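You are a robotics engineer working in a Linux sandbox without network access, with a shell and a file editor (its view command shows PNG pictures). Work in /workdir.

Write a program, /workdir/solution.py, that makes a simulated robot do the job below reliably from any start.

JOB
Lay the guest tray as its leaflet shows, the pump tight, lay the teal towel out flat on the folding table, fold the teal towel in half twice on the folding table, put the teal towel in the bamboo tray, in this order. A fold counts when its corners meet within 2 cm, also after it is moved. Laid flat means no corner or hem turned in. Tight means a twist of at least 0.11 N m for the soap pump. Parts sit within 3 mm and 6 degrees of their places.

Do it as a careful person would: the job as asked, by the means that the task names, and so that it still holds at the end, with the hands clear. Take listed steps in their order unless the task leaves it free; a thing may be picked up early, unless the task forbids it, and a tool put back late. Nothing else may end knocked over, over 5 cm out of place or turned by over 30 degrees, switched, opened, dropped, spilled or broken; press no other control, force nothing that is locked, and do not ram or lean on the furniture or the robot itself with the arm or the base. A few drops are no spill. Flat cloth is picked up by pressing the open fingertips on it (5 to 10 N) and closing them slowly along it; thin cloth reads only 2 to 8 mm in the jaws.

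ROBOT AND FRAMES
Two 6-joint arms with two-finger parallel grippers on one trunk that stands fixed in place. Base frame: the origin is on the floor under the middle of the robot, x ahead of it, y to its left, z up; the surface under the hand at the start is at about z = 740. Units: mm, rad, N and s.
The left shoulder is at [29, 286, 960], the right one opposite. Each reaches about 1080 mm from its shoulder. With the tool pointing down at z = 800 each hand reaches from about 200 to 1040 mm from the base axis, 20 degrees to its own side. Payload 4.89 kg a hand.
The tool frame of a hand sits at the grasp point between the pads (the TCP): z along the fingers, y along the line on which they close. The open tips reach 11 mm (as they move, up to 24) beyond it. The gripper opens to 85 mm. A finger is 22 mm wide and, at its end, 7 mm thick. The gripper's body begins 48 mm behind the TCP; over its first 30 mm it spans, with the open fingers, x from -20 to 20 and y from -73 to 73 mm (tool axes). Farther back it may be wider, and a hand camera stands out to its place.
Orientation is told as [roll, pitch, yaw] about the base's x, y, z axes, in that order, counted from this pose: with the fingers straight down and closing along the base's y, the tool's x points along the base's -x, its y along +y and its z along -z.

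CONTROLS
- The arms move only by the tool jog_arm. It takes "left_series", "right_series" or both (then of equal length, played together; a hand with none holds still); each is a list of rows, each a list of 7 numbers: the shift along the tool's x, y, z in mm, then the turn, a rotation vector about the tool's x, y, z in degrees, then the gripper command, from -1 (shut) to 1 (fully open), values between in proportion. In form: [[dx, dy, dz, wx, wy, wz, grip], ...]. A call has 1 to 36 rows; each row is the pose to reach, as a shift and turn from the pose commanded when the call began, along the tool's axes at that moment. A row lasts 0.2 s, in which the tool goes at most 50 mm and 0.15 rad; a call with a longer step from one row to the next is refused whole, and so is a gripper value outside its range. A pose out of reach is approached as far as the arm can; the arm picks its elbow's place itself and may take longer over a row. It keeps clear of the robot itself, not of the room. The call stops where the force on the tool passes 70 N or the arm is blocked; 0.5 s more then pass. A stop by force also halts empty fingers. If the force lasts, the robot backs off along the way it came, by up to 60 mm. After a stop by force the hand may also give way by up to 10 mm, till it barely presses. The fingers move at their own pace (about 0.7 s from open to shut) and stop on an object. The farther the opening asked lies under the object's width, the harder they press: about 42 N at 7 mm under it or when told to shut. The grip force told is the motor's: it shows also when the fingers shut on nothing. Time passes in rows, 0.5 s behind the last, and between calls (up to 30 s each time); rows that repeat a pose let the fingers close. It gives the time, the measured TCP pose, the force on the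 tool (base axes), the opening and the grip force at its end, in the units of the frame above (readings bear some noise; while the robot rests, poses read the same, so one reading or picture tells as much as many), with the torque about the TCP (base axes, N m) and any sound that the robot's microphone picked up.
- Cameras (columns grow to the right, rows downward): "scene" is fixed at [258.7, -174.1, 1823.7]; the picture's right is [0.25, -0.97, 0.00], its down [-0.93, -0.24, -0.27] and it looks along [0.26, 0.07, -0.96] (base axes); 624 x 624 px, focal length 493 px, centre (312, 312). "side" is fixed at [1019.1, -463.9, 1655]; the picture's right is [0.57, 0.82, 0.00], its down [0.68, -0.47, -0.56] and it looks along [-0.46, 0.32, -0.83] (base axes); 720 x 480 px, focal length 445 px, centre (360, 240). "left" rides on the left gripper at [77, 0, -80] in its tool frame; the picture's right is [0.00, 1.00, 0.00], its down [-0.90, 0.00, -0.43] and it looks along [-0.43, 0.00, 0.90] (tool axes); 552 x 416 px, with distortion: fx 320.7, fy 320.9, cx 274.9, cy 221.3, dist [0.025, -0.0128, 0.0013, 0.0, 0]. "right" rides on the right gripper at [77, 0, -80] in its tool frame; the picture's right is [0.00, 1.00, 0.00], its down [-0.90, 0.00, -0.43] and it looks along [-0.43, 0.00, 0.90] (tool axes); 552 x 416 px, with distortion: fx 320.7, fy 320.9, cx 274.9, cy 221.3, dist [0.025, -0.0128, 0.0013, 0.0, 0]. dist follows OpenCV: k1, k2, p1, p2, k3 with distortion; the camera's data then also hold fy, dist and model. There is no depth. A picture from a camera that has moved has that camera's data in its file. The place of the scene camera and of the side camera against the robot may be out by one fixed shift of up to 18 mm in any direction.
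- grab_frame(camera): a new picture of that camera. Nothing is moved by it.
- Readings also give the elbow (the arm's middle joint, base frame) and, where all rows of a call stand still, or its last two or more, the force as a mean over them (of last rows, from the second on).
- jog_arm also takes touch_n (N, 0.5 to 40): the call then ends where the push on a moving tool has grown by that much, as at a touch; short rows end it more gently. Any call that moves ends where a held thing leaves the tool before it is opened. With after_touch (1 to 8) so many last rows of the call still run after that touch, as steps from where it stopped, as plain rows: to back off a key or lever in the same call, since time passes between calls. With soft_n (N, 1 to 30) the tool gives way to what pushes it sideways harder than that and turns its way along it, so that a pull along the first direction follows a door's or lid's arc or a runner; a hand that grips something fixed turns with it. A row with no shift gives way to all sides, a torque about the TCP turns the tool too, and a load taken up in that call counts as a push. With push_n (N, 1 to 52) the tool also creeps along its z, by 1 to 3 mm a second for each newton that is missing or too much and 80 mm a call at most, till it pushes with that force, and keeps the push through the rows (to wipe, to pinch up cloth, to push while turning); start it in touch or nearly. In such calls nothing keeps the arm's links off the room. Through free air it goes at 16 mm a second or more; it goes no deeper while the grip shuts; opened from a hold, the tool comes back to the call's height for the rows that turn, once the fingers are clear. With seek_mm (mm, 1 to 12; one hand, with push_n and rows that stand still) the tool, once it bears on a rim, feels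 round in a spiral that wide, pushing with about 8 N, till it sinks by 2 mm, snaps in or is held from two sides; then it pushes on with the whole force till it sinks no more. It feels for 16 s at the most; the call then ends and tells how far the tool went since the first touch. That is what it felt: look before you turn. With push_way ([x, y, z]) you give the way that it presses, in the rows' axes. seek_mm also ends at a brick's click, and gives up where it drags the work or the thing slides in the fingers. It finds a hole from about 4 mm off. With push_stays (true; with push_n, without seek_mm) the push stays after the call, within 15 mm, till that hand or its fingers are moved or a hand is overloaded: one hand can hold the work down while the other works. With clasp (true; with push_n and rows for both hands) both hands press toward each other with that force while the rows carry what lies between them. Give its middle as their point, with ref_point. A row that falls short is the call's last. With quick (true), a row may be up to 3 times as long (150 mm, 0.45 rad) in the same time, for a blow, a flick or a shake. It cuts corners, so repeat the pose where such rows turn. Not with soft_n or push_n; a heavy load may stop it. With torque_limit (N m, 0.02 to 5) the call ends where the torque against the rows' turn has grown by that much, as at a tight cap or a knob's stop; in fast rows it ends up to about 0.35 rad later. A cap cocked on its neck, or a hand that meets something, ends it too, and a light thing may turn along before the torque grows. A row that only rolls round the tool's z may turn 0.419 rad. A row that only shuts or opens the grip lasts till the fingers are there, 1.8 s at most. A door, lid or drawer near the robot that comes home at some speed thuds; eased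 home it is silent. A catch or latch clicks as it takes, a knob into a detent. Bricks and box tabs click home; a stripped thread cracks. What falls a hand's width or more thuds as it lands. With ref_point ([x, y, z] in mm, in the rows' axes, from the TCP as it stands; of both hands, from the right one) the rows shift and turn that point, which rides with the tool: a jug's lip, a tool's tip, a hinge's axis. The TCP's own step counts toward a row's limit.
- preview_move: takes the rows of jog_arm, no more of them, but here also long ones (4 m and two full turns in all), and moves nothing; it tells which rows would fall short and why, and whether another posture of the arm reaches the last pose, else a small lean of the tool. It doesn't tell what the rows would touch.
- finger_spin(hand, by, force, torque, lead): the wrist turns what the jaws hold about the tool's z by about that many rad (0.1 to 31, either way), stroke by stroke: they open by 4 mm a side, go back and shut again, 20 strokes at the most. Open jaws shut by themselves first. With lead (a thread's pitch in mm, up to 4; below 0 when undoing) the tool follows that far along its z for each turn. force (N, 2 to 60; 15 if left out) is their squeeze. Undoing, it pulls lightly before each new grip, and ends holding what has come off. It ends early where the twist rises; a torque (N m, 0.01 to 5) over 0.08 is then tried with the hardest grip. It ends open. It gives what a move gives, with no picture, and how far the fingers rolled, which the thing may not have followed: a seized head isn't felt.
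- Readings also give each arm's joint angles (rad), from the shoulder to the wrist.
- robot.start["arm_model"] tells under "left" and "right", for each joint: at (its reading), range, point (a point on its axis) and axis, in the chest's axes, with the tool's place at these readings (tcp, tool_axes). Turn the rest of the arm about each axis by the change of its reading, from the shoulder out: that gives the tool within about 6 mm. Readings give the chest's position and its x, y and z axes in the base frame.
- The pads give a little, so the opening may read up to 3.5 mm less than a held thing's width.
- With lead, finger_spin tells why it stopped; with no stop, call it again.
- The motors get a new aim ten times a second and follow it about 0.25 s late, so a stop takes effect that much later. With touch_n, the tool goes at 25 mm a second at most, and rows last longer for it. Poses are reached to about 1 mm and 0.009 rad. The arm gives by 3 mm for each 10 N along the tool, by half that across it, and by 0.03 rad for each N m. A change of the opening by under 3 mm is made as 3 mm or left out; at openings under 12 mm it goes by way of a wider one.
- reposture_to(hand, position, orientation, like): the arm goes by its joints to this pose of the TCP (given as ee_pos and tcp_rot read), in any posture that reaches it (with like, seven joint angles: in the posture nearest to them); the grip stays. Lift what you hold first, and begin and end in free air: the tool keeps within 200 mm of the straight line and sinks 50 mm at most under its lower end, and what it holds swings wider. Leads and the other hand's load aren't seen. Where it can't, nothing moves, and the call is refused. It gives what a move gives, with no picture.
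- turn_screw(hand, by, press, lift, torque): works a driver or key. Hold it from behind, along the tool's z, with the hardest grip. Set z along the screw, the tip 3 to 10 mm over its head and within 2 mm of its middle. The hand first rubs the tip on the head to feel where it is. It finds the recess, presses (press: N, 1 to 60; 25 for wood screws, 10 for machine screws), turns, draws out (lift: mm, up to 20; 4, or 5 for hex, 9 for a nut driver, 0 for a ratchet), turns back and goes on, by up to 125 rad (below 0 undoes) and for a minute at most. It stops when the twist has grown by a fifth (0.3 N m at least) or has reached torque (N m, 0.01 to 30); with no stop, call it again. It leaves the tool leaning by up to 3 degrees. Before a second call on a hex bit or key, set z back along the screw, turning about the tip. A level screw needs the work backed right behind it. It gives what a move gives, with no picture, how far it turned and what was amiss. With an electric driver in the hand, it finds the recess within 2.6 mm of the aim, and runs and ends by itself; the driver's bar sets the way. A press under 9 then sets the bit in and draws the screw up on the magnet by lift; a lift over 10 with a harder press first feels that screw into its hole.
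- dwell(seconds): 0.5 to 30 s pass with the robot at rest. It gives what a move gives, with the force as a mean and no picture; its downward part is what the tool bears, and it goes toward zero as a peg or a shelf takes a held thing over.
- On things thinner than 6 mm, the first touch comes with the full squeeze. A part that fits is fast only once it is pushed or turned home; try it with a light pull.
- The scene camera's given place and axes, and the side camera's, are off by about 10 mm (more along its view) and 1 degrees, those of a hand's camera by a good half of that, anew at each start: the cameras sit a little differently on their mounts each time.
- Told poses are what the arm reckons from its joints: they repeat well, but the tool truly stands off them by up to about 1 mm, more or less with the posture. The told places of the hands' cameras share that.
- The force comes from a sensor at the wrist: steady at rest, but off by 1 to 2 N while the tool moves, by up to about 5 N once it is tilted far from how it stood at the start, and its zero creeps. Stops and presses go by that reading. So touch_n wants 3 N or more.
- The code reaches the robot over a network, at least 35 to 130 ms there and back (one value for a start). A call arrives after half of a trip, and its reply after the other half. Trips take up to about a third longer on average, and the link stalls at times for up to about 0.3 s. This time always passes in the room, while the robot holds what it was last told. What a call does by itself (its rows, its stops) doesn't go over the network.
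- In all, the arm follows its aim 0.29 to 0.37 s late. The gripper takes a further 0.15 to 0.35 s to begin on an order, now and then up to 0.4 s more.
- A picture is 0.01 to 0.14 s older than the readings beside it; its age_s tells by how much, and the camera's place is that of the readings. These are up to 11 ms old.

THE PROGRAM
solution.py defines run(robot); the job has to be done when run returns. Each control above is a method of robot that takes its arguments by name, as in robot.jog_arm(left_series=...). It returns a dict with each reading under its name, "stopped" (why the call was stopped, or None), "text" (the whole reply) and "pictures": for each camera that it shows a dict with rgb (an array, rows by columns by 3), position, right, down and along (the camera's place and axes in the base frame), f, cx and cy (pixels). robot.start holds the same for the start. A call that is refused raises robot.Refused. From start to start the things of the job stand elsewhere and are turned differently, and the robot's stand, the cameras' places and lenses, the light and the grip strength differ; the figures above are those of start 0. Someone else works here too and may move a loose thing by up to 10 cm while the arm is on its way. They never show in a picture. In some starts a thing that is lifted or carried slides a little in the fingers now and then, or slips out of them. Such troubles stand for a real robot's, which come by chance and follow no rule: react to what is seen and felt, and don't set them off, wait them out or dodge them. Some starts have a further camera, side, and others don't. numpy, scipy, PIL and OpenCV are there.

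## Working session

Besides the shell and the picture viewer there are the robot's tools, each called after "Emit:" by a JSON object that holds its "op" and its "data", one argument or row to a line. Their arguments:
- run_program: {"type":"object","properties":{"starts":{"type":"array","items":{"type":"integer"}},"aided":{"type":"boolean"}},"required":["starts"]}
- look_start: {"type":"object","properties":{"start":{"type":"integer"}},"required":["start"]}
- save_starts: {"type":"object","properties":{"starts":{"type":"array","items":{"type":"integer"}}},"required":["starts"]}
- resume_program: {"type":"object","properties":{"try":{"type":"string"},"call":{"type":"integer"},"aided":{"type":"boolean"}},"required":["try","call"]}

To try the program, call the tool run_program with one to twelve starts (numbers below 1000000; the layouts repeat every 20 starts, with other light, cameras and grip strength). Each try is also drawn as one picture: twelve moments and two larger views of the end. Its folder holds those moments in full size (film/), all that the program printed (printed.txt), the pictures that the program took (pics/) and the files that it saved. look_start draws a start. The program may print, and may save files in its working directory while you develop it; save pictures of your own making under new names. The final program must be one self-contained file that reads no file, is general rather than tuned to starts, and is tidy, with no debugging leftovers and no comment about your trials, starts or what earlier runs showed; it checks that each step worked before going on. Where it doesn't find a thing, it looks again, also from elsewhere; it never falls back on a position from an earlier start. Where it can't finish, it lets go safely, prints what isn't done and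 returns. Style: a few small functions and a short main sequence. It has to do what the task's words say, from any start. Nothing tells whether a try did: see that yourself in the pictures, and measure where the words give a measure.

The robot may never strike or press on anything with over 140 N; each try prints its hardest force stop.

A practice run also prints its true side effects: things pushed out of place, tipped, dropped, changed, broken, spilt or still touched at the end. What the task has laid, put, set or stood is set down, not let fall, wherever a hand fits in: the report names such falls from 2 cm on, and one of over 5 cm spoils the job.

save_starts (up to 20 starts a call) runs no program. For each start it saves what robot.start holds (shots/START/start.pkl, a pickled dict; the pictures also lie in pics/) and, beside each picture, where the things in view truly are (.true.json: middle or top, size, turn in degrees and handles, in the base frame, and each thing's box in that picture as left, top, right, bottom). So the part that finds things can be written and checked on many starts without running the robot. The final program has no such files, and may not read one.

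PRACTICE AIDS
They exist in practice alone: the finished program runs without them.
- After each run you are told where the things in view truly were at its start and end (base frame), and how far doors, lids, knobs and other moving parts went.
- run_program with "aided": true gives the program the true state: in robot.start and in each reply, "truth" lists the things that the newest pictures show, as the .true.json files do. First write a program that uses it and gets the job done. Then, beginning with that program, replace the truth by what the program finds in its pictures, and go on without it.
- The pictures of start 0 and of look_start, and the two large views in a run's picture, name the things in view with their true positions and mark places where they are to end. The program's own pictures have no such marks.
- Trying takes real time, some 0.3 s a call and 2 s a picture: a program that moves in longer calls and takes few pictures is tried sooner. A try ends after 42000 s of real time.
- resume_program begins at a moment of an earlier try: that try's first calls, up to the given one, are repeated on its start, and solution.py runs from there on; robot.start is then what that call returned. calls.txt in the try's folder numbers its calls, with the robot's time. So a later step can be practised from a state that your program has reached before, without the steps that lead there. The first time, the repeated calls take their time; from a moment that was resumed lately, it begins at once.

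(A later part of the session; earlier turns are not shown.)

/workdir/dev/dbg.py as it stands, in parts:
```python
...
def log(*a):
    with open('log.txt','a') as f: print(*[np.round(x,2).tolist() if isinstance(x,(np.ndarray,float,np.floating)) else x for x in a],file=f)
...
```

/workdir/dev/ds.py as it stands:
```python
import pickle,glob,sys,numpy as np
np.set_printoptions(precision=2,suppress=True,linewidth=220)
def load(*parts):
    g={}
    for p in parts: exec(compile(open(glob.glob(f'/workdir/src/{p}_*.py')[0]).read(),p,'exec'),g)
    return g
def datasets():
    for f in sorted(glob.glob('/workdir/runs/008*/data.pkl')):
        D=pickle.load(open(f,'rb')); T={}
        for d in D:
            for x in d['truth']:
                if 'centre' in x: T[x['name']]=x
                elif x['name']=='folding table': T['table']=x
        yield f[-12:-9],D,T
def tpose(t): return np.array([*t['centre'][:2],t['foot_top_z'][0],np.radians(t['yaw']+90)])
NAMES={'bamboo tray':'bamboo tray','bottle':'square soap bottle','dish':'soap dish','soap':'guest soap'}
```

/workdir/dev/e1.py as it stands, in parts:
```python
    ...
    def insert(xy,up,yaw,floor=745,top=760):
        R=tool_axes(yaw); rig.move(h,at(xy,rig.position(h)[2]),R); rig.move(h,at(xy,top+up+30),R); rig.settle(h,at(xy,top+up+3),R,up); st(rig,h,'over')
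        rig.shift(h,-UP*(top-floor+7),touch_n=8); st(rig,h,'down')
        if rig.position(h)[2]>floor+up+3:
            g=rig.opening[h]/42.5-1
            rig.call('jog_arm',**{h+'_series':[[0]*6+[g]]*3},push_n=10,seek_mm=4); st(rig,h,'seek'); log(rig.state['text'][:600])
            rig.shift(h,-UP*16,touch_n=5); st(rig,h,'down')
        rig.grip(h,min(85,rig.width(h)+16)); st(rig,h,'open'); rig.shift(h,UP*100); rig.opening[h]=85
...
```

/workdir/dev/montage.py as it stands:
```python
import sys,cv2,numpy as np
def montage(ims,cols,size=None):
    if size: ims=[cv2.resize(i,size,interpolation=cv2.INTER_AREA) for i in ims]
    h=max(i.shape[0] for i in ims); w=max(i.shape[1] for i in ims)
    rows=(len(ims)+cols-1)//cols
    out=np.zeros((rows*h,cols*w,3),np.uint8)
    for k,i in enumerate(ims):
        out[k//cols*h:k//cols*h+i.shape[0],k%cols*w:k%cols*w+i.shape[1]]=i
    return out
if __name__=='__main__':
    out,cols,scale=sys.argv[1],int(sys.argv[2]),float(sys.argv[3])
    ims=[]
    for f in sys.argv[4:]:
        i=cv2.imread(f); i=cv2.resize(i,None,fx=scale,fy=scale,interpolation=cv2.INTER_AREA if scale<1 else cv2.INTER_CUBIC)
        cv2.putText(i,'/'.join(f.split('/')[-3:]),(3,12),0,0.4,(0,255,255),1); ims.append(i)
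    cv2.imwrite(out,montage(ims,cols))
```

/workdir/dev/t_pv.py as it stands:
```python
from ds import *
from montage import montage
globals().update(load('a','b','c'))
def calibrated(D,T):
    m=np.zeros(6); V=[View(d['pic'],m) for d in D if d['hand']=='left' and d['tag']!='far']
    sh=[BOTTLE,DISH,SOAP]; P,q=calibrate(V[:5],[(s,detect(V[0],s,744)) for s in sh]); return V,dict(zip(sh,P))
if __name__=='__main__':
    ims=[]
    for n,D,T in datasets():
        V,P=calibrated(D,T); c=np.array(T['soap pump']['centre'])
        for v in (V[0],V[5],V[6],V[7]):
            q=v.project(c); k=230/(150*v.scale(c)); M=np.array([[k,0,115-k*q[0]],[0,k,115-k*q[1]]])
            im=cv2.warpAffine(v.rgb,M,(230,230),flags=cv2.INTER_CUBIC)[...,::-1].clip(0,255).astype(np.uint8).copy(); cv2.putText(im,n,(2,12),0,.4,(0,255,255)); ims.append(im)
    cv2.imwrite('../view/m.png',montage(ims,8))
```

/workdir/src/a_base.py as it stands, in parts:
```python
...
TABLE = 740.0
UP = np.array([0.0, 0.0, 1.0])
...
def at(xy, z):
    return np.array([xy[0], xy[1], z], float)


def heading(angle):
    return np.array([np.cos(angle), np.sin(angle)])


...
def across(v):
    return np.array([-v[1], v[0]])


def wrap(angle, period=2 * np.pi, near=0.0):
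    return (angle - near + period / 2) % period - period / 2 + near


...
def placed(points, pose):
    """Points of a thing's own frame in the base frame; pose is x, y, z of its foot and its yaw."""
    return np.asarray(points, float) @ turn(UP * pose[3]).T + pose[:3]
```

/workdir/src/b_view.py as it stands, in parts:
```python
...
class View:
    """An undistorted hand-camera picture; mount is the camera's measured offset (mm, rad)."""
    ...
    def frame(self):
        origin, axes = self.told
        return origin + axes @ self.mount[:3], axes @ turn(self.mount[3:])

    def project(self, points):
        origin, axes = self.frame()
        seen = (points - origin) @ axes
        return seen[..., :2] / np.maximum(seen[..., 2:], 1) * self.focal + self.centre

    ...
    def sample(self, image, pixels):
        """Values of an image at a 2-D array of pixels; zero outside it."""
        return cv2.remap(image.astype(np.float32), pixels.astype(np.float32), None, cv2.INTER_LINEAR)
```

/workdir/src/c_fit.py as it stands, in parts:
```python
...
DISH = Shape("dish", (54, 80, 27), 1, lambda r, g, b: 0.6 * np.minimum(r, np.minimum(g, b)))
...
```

View /workdir/view/m.png

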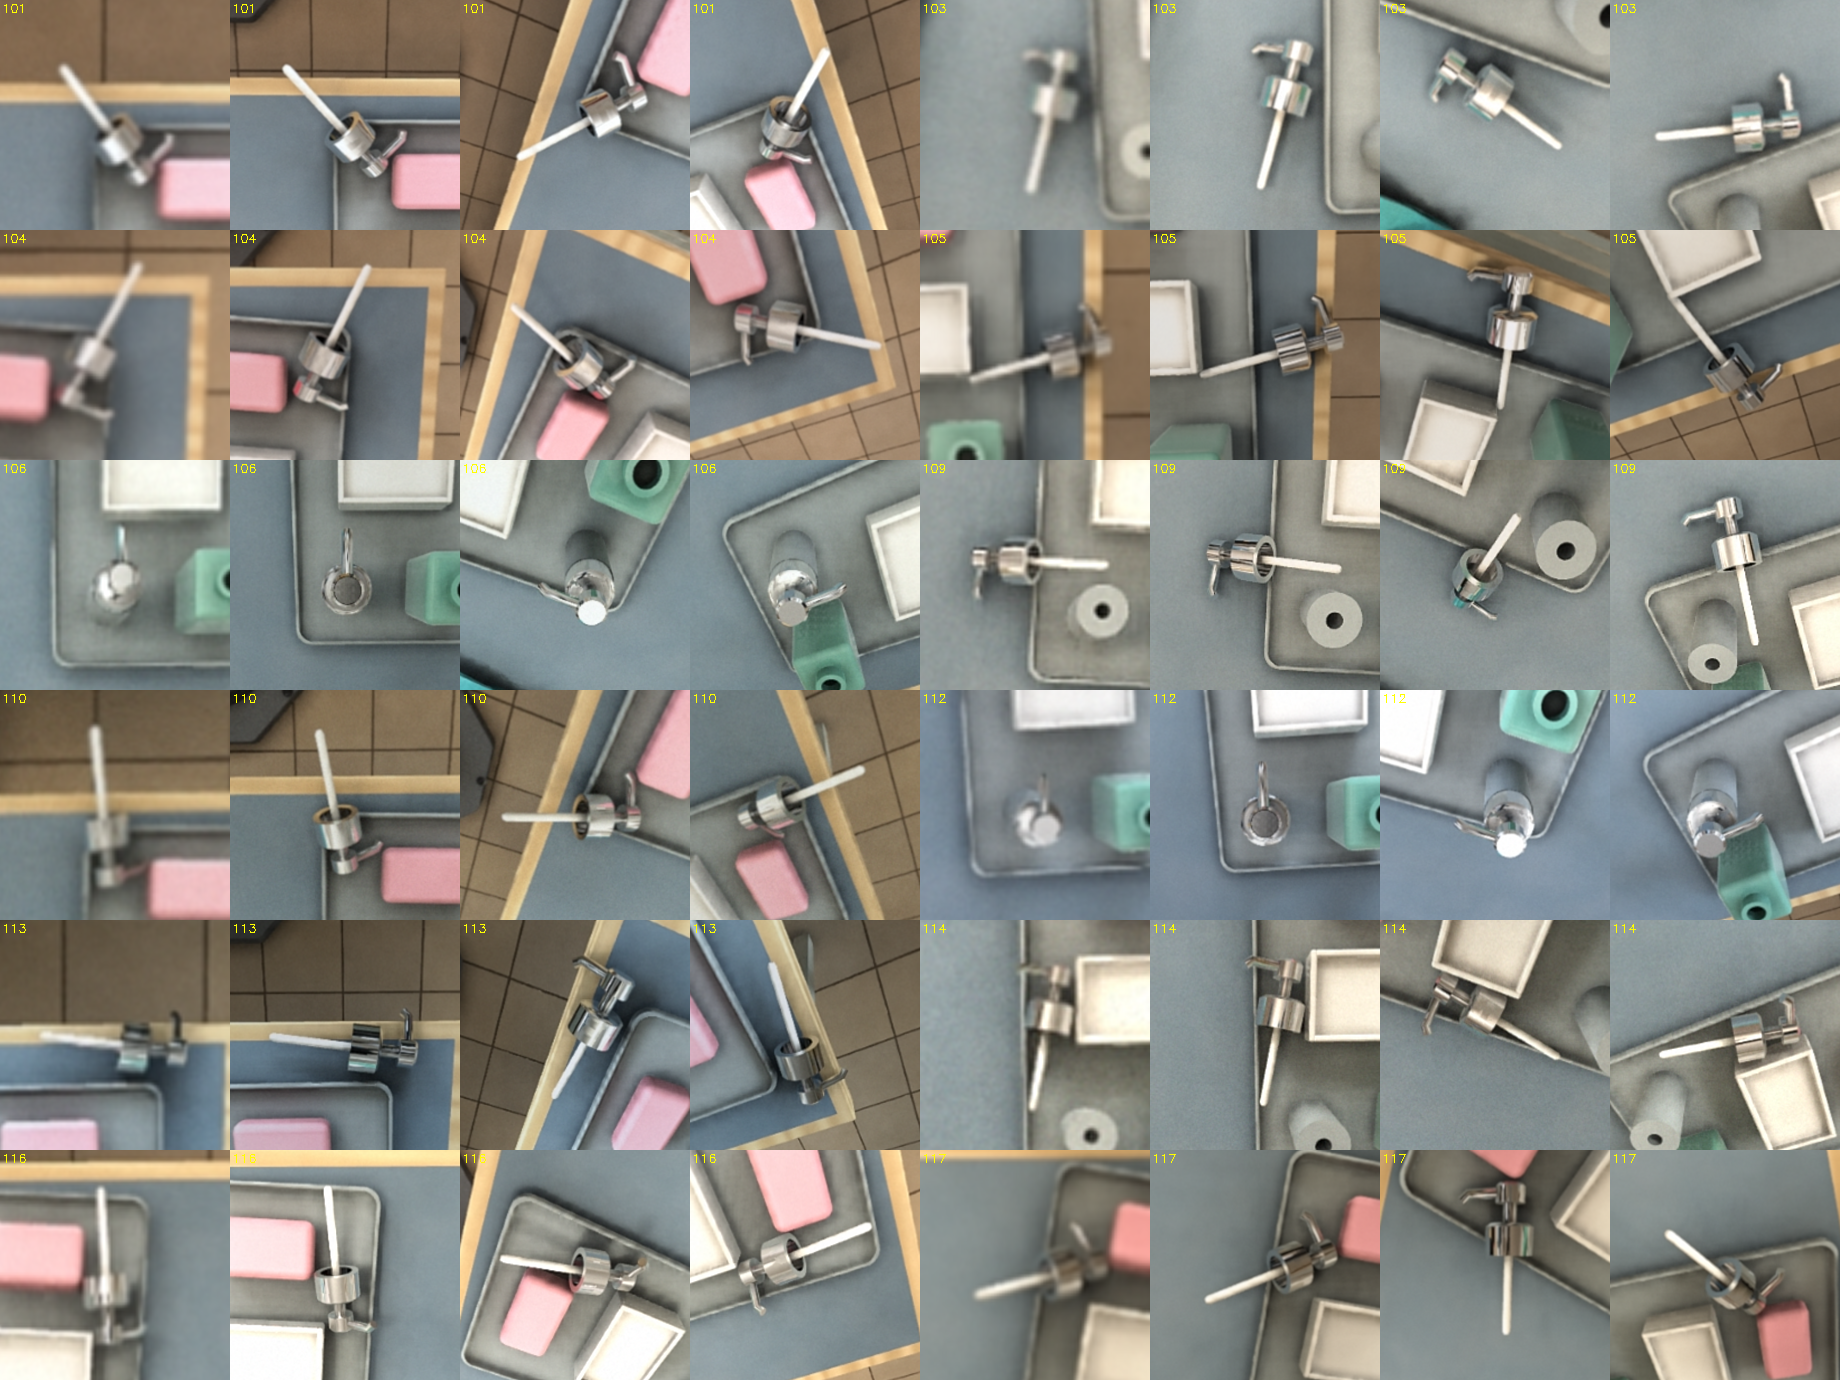

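```bash
cd /workdir/dev; cat > t_pd.py <<'E'
from t_pv import *
ims=[]
for n,D,T in datasets():
    if n not in('103','105','113'): continue
    V,P=calibrated(D,T); t=T['soap pump']; c=np.array(t['centre']); print(t)
    v=V[5]; g=np.arange(-60,60,0.2); X,Y=np.meshgrid(g,g,indexing='ij')
    a={'103':-0.14,'105':-1.35,'113':-1.7}[n]
    im=v.sample(v.rgb,v.project(placed(np.dstack([X,Y,0*X]),np.r_[c[:2],755,a])))[...,::-1].astype(np.uint8).copy()
    for k in range(0,600,50): cv2.line(im,(0,k),(600,k),(0,0,255),1); cv2.line(im,(k,0),(k,10),(0,0,255),1); cv2.putText(im,str(k//5-60),(0,k+12),0,.4,(0,255,255))
    ims.append(im)
cv2.imwrite('../view/m.png',montage(ims,3))
E
python3 t_pd.py
```

```text
{'name': 'soap pump', 'centre': [561.0, 100.0, 751.0], 'size': [30.0, 47.0, 94.0], 'yaw': -106.0, 'tilt': 90, 'foot_top_z': [728.0, 775.0]}
{'name': 'soap pump', 'centre': [440.0, 295.0, 752.0], 'size': [30.0, 47.0, 94.0], 'yaw': -165.0, 'tilt': 90, 'foot_top_z': [728.0, 775.0]}
{'name': 'soap pump', 'centre': [448.0, 303.0, 751.0], 'size': [30.0, 47.0, 94.0], 'yaw': 173.0, 'tilt': 90, 'foot_top_z': [727.0, 775.0]}
```

View /workdir/view/m.png

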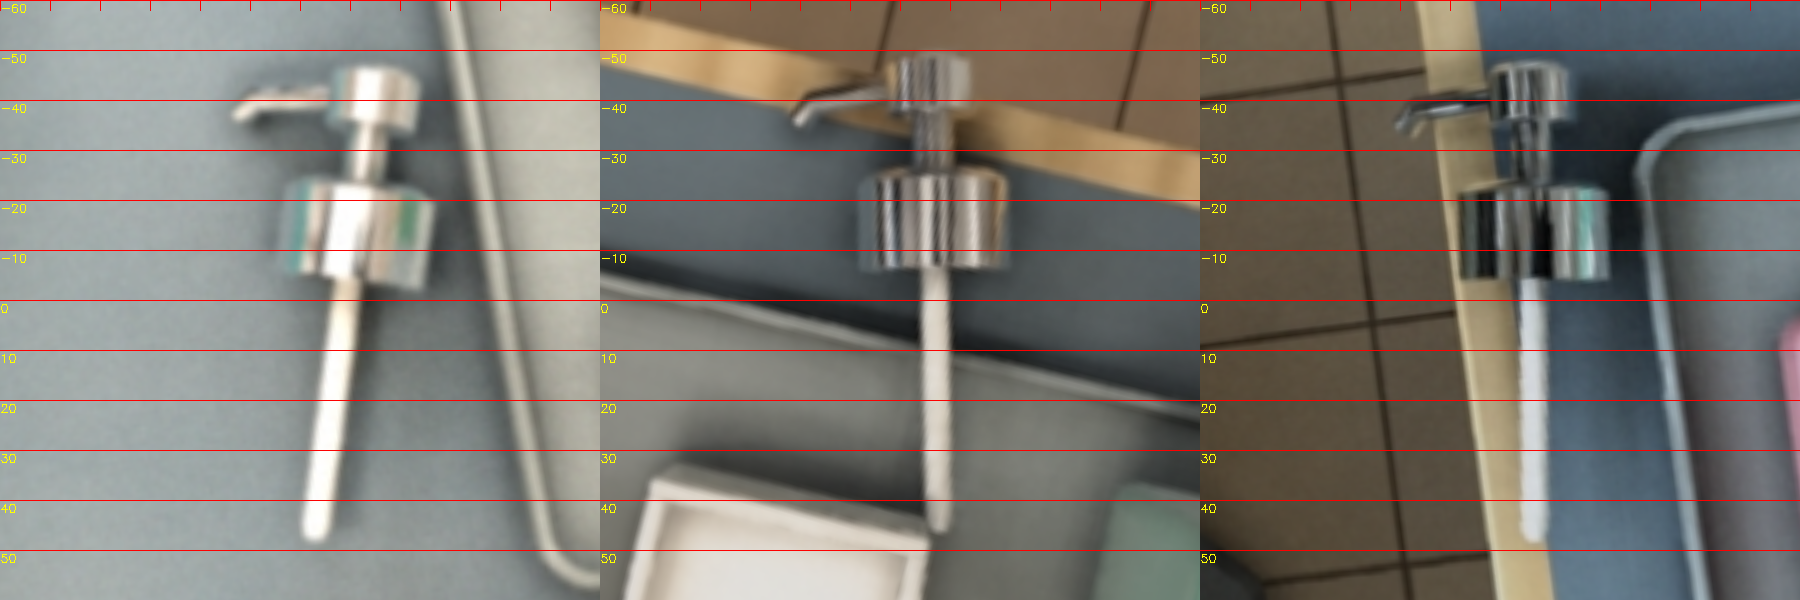

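```bash
cd /workdir; cat > src/c_pump.py <<'E'


# ---------------------------------------------------------------- the pump

Pump = namedtuple("Pump", "tip axis spout")
PUMP_RINGS = ((15.0, 70.0), (8.5, 94.0))


def whiteness(view):
    return np.log(cv2.GaussianBlur(view.rgb.min(2), (0, 0), 0.6) + 25)


def direction(azimuth, elevation):
    return np.stack([np.cos(azimuth) * np.cos(elevation), np.sin(azimuth) * np.cos(elevation), np.sin(elevation)], -1)


def tube_score(view, white, guesses):
    """How well each guess (tip x, y, z, azimuth and elevation toward the head) shows a white tube and its tip."""
    axis = direction(guesses[:, 3], guesses[:, 4])[:, None]
    points = guesses[:, None, :3] + axis * np.r_[-3, 2.5, 7:48:5][:, None]
    side = np.cross(axis, points - view.frame()[0])
    side /= norm(side, axis=2, keepdims=True)
    left, core1, core2, right = (view.sample(white, view.project(points + side * k)) for k in (-5, -1, 1, 5))
    core = (core1 + core2) / 2
    ridge = np.clip(core - np.maximum(left, right), -0.1, 0.35)
    ridge[:, 0] = np.clip(core[:, 1] - core[:, 0], -0.1, 0.35) * 2
    return (ridge * view.sample(view.clear, view.project(points))).mean(1) / 0.35


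def climb(score, start, spread, rounds=14):
    """Maximises a score of many guesses at once by sampling round the best ones."""
    random, centre, spread = np.random.default_rng(0), np.array(start, float), np.array(spread, float)
    for _ in range(rounds):
        guesses = centre + spread * random.standard_normal((600, len(centre)))
        best = guesses[np.argsort(score(guesses))[-25:]]
        centre, spread = best.mean(0), 0.7 * best.std(0) + 0.3 * spread
    return centre, score(centre[None])[0]


def table_grid(middle, half, step):
    span = np.arange(-half, half + 1, step)
    return np.stack(np.meshgrid(span + middle[0], span + middle[1], indexing="ij"), -1).astype(float)


def peaks(score, window, count):
    rows, columns = np.nonzero(score == ndimage.maximum_filter(score, window))
    return [(rows[k], columns[k]) for k in np.argsort(-score[rows, columns])[:count]]


def tube_guesses(view, middle):
    """Likely tube tips and azimuths round middle, from one picture."""
    grid = table_grid(middle, 240, 1.5)
    pixels = view.project(np.dstack([grid, np.full(grid.shape[:2], TABLE + 25)]))
    white, clear = view.sample(whiteness(view), pixels), view.sample(view.clear, pixels)
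    angles, scores = np.arange(32) * np.pi / 16, []
    for angle in angles:
        def moved(image, ahead, aside):
            way = (ahead * heading(angle) + aside * across(heading(angle))) / 1.5
            return cv2.warpAffine(image, np.c_[np.eye(2), -way[::-1]], image.shape[::-1])
        ridge = np.clip(white - np.maximum(moved(white, 0, 6), moved(white, 0, -6)), -0.1, 0.35) * clear
        scores.append(sum(moved(ridge, ahead, 0) for ahead in range(3, 44, 5))
                      + 2 * np.clip(moved(white, 3, 0) - moved(white, -4, 0), -0.1, 0.35) * clear)
    scores = np.array(scores)
    return [np.r_[grid[i, j], TABLE + 25, (angles[scores[:, i, j].argmax()]), 0]
            for i, j in peaks(scores.max(0), 21, 4)]


def lying_pump(views, middle):
    """The pump if it lies near middle, with a score from 0 to 1."""
    whites = [whiteness(view) for view in views]

    def score(guesses):
        sense = np.clip((TABLE - guesses[:, 2]) / 10, 0, None) + np.clip((guesses[:, 2] - TABLE - 110) / 10, 0, None)
        return np.mean([tube_score(view, white, guesses) for view, white in zip(views, whites)], 0) - sense

    found = [climb(score, guess, (7, 7, 14, 0.12, 0.25)) for guess in tube_guesses(views[0], middle)]
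    found += [climb(score, np.r_[g[:3] + 52 * direction(*g[3:]), g[3] + np.pi, -g[4]], (3, 3, 3, 0.03, 0.05), 6)
              for g, _ in found]
    best, value = max(found, key=lambda pair: pair[1])
    return Pump(best[:3], direction(*best[3:]), None), value


def slopes(view):
    grey = np.log(cv2.GaussianBlur(view.rgb.mean(2), (0, 0), 0.7) + 40)
    return np.dstack([cv2.Sobel(grey, cv2.CV_32F, *order, scale=1 / 8) for order in ((1, 0), (0, 1))])


def edge_strength(view, slope, points, normals):
    """How clearly the picture has an edge, of either sign, across each normal."""
    pixels = view.project(points)
    normal = view.project(points + normals) - pixels
    along = abs((view.sample(slope, pixels) * normal).sum(-1)) / norm(normal, axis=-1)
    return np.minimum(along / 0.08, 1) * view.sample(view.clear, pixels)


def standing_pump(views, middle, foot, half):
    """The pump if it stands near middle with its tip at the height foot, with a score from 0 to 1."""
    maps = [slopes(view) for view in views]
    outward = direction(np.arange(16) * np.pi / 8, np.zeros(16))
    rings = np.concatenate([outward * radius + UP * (foot + height) for radius, height in PUMP_RINGS])
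    normals = np.tile(outward, (len(PUMP_RINGS), 1))

    def score(places):
        points = np.insert(places, 2, 0, axis=1)[:, None] + rings
        return np.mean([edge_strength(v, m, points, normals) - 0.5 * edge_strength(v, m, points, np.cross(normals, UP))
                        for v, m in zip(views, maps)], (0, 2))

    grid = table_grid(middle, half, 2.5)
    coarse = np.array([score(row) for row in grid])
    best, value = max((climb(score, grid[peak], (2, 2), 4) for peak in peaks(coarse, 9, 3)), key=lambda pair: pair[1])
    angles = np.arange(72) * np.pi / 36
    spokes = direction(angles, 0 * angles)[:, None]
    sides = np.cross(spokes, UP)
    spout = sum(edge_strength(v, m, at(best, foot + 89) + spokes * np.arange(12, 27, 2)[:, None] + sides * k, sides)
                for v, m in zip(views, maps) for k in (-2.2, 2.2))
    return Pump(at(best, foot), UP, angles[spout.mean(1).argmax()]), value
E
cd dev; sed -i "s/def load(\*parts):/def load(*parts):/; s#exec(compile(open(glob.glob(f'/workdir/src/{p}_\*.py')\[0\]).read(),p,'exec'),g)#[exec(compile(open(f).read(),f,'exec'),g) for f in sorted(glob.glob(f'/workdir/src/{p}_*.py'))]#" ds.py; cat > t_pump.py <<'E'
from t_pv import *
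import time
ims=[]
for n,D,T in datasets():
    V,P=calibrated(D,T); t=T['soap pump']; c=np.array(t['centre']); t0=time.time()
    p,s=lying_pump(V[1:4],P[DISH]); t1=time.time(); q,s2=standing_pump(V[1:4],P[DISH],754,150); t2=time.time()
    pc,sc=lying_pump(V[5:8],c)
    print(n,'tilt',t['tilt'],'| lying %.2f'%s,(p.tip+47*p.axis-c).round(1),'tilt %.0f'%np.degrees(np.arccos(p.axis[2])),'close %.2f'%sc,(pc.tip-p.tip).round(1),'%.1f'%np.degrees(np.arccos(min(1,pc.axis@p.axis))),'| stand %.2f'%s2,(q.tip[:2]-c[:2]-8.5*heading(np.radians(t['yaw']+90))).round(1),'%.0f'%np.degrees(wrap(q.spout-np.radians(t['yaw']-90))),'%.1fs %.1fs'%(t1-t0,t2-t1))
E
python3 t_pump.py
```

```text
101 tilt 111 | lying 0.76 [ 97.2  62.7 -21.9] tilt 116 close 1.09 [-124.1 -140.7   14.1] 118.9 | stand 0.40 [210.7  95.2] -8 0.7s 0.6s
103 tilt 90 | lying 1.06 [5.3 9.1 8.8] tilt 82 close 1.09 [-0.5  0.8  0.3] 6.0 | stand 0.40 [  6.  152.4] -29 0.6s 0.6s
104 tilt 104 | lying 0.88 [-26.2   0.4   3.6] tilt 83 close 1.09 [-14.8  15.7   1.5] 8.6 | stand 0.38 [178.6 -54.6] 77 0.7s 0.7s
105 tilt 90 | lying 1.05 [ 16.1 -39.4  24.3] tilt 66 close 1.04 [ 11.  -44.5   0.9] 152.4 | stand 0.38 [ 69.3 -40.5] 20 0.7s 0.6s
106 tilt 0 | lying 0.47 [ -62.1 -208.2  -23.8] tilt 76 close 0.52 [-2.2  4.  -2.5] 27.4 | stand 0.52 [0.7 0.5] 0 0.7s 0.6s
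109 tilt 118 | lying 1.09 [-5.  41.6 21.7] tilt 64 close 1.09 [1.7 0.1 2.2] 2.6 | stand 0.43 [ 17.  116.5] -24 0.7s 0.6s
110 tilt 110 | lying 0.84 [101.6  63.1 -34.9] tilt 136 close 1.09 [-143.6 -111.3   18.2] 86.0 | stand 0.39 [216.9  86.3] 160 0.7s 0.6s
112 tilt 0 | lying 0.58 [-199.4   45.4  -55. ] tilt 96 close 0.31 [ 238.3 -121.5   17.8] 148.8 | stand 0.55 [0.6 0. ] -3 0.7s 0.6s
113 tilt 90 | lying 0.22 [ 167.9 -270.6   38.6] tilt 68 close 1.09 [-210.4  228.4  -16.7] 86.2 | stand 0.40 [234.    2.6] -138 0.7s 0.7s
114 tilt 92 | lying 1.09 [ 1.6  7.8 -2.7] tilt 89 close 1.09 [-1.3  0.5  0.1] 2.2 | stand 0.44 [ 65.5 103.3] -49 0.7s 0.6s
116 tilt 104 | lying 1.09 [ 1.  -6.1 -6.8] tilt 102 close 1.09 [47.2  5.1 -9.7] 176.9 | stand 0.38 [140.4 -27.9] -70 0.8s 0.6s
117 tilt 111 | lying 1.09 [ 21.3 -33.2  19.5] tilt 65 close 1.09 [-1.2  1.5  1.2] 9.1 | stand 0.36 [149.5  94.5] -133 0.7s 0.6s
```

```bash
cd /workdir; python3 - <<'E'
s=open('src/c_pump.py').read()
a=s.index('def tube_score'); b=s.index('def climb')
sl=s[s.index('def slopes'):s.index('def standing_pump')]
s=s.replace(sl,'')
a=s.index('def tube_score'); b=s.index('def climb')
s=s[:a]+sl+'''def lying_score(view, white, slope, guesses):
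    """How well each guess (tip x, y, z, azimuth and elevation toward the head) shows a white tube on a chrome collar."""
    tip, axis = guesses[:, None, :3], direction(guesses[:, 3], guesses[:, 4])[:, None]
    side = np.cross(axis, tip - view.frame()[0])
    side /= norm(side, axis=2, keepdims=True)
    points = tip + axis * np.r_[-2, 2, 7:48:5][:, None]
    left, core1, core2, right = (view.sample(white, view.project(points + side * k)) for k in (-4, -1.2, 1.2, 4))
    ridge = np.tanh((np.minimum(core1 - left, core2 - right)) / 0.3)
    ridge[:, 0] = 2 * np.tanh((core1 + core2)[:, 1] - (core1 + core2)[:, 0])
    tube = (ridge * view.sample(view.clear, view.project(points))).mean(1)
    spots = np.array([(z, k) for z in (57, 65) for k in range(-12, 13, 4)] + [(88, -5), (88, 0), (88, 5)])
    chrome = edge_strength(view, slope, tip + axis * spots[:, :1] + side * spots[:, 1:], side).mean(1)
    return tube * (0.2 + 0.8 * np.minimum(chrome / 0.4, 1))


'''+s[b:]
s=s.replace("whites = [whiteness(view) for view in views]","maps = [(view, whiteness(view), slopes(view)) for view in views]")
s=s.replace("np.mean([tube_score(view, white, guesses) for view, white in zip(views, whites)], 0)","np.mean([lying_score(*each, guesses) for each in maps], 0)")
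s=s.replace("(3, 3, 3, 0.03, 0.05), 6)","(3, 3, 3, 0.03, 0.05))")
open('src/c_pump.py','w').write(s)
E
cd dev; sed -i 's/lying_pump(V\[1:4\],P\[DISH\])/lying_pump([V[0],V[2],V[3]],P[DISH])/' t_pump.py; python3 t_pump.py
```

```text
101 tilt 111 | lying 0.64 [ 4.1 -7.4 -2.8] tilt 110 close 1.04 [0.7 1.3 1.4] 0.7 | stand 0.40 [210.7  95.2] -8 1.5s 0.7s
103 tilt 90 | lying 0.76 [4.8 7.9 4.1] tilt 87 close 0.96 [-1.5  0.7  0.8] 2.6 | stand 0.40 [  6.  152.4] -29 1.5s 0.7s
104 tilt 104 | lying 0.62 [-7.4 -9.  -2.5] tilt 103 close 0.97 [2.8 0.6 1.6] 0.8 | stand 0.38 [178.6 -54.6] 77 1.4s 0.7s
105 tilt 90 | lying 0.88 [8.9 2.9 2.4] tilt 88 close 0.91 [-2.6 -1.2  1.5] 2.3 | stand 0.38 [ 69.3 -40.5] 20 1.4s 0.6s
106 tilt 0 | lying 0.30 [ -68.2 -210.8  -43.3] tilt 95 close 0.25 [-2.5  9.2  3.9] 26.3 | stand 0.52 [0.7 0.5] 0 1.6s 0.6s
109 tilt 118 | lying 0.95 [-9.5  2.3 -1. ] tilt 116 close 1.01 [-0.   0.9  0.7] 1.6 | stand 0.43 [ 17.  116.5] -24 1.6s 0.6s
110 tilt 110 | lying 0.79 [ 1.8 -8.6  2.4] tilt 107 close 1.02 [0.5 0.3 1.3] 1.4 | stand 0.39 [216.9  86.3] 160 1.6s 0.6s
112 tilt 0 | lying 0.19 [ -54.6 -207.9  -28.7] tilt 69 close 0.13 [ 33.4 164.3  60.6] 94.1 | stand 0.55 [0.6 0. ] -3 1.4s 0.7s
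113 tilt 90 | lying 0.80 [ 6.3 -2.4  3.2] tilt 94 close 0.99 [ 1.2  0.5 -2.4] 7.9 | stand 0.40 [234.    2.6] -138 1.4s 0.6s
114 tilt 92 | lying 0.98 [ 1.8  6.3 -4.9] tilt 92 close 1.03 [-0.5  0.1 -1. ] 1.4 | stand 0.44 [ 65.5 103.3] -49 1.4s 0.6s
116 tilt 104 | lying 0.95 [-0.9 -6.5 -5.4] tilt 101 close 1.01 [ 0.4 -0.4  1.5] 3.2 | stand 0.38 [140.4 -27.9] -70 1.5s 0.6s
117 tilt 111 | lying 0.80 [ 5.7  5.7 -2.6] tilt 100 close 0.97 [ 1.7  0.7 10.4] 11.3 | stand 0.36 [149.5  94.5] -133 1.5s 0.7s
```

```bash
cd /workdir; cat > src/c_table.py <<'E'


# ---------------------------------------------------------------- the table top

CELL = 4.0
CELLS = table_grid((650, 0), 720, CELL)


def tints(view):
    """Each pixel's log red/green, log blue/green and log brightness."""
    red, green, blue = np.log(cv2.GaussianBlur(view.rgb, (0, 0), 1.0) + 4).transpose(2, 0, 1)
    return np.dstack([red - green, blue - green, green])


def table_tint(tint):
    """The commonest bluish grey among these tints."""
    span = np.arange(-0.35, 0.36, 0.01)
    counts = np.histogram2d(tint[:, 0], tint[:, 1], [span, span])[0] * (span[None, 1:] > span[1:, None])
    best = span[list(peaks(ndimage.gaussian_filter(counts, 2), 5, 1)[0])] + 0.005
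    return np.median(tint[norm(tint[:, :2] - best, axis=1) < 0.05], 0)


def bare_cells(view):
    """The cells in which this picture shows the bare table."""
    pixels = view.project(np.insert(CELLS, 2, TABLE, axis=2))
    tint, seen = view.sample(tints(view), pixels), view.sample(view.clear, pixels) > 0.99
    tint -= table_tint(tint[seen])
    blue = ndimage.uniform_filter(tint[..., 1] - tint[..., 0], 3)
    green = ndimage.uniform_filter(tint[..., 1] + tint[..., 0], 3)
    return seen & (blue > -0.09) & (blue < 0.2) & (abs(green) < 0.16) & (tint[..., 2] < 0.35) & (tint[..., 2] > -0.7)


def bare_table(views):
    """The largest stretch of bare table in these pictures."""
    cells = ndimage.binary_opening(np.any([bare_cells(view) for view in views], 0), iterations=2)
    labels, count = ndimage.label(cells)
    return labels == 1 + np.argmax(np.bincount(labels.ravel(), minlength=count + 2)[1:])


def room(cells):
    """Each cell's distance from the nearest cell that is not among cells."""
    return ndimage.distance_transform_edt(cells) * CELL
E
cd dev; cat > t_map.py <<'E'
from t_pv import *
ims=[]
for n,D,T in datasets():
    V=[View(d['pic'],np.zeros(6)) for d in D[:4]]
    F=bare_table(V); im=np.zeros(F.shape+(3,),np.float32); w=np.zeros(F.shape)
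    for v in V[:2]:
        px=v.project(np.insert(CELLS,2,TABLE,axis=2)); s=v.sample(v.clear,px)>.99; im[s&(w==0)]=v.sample(v.rgb,px)[s&(w==0)]; w+=s
    im[F]=im[F]*0.6+[0,0,100]; im[F&~ndimage.binary_erosion(F)]=(255,0,0)
    im=im[50:290,:320][::-1,::-1,::-1].astype(np.uint8).copy(); cv2.putText(im,n,(2,12),0,.4,(0,255,255)); ims.append(cv2.resize(im,None,fx=1.3,fy=1.3))
cv2.imwrite('../view/m.png',montage(ims,4))
E
python3 t_map.py
```

```text
(no output)
```

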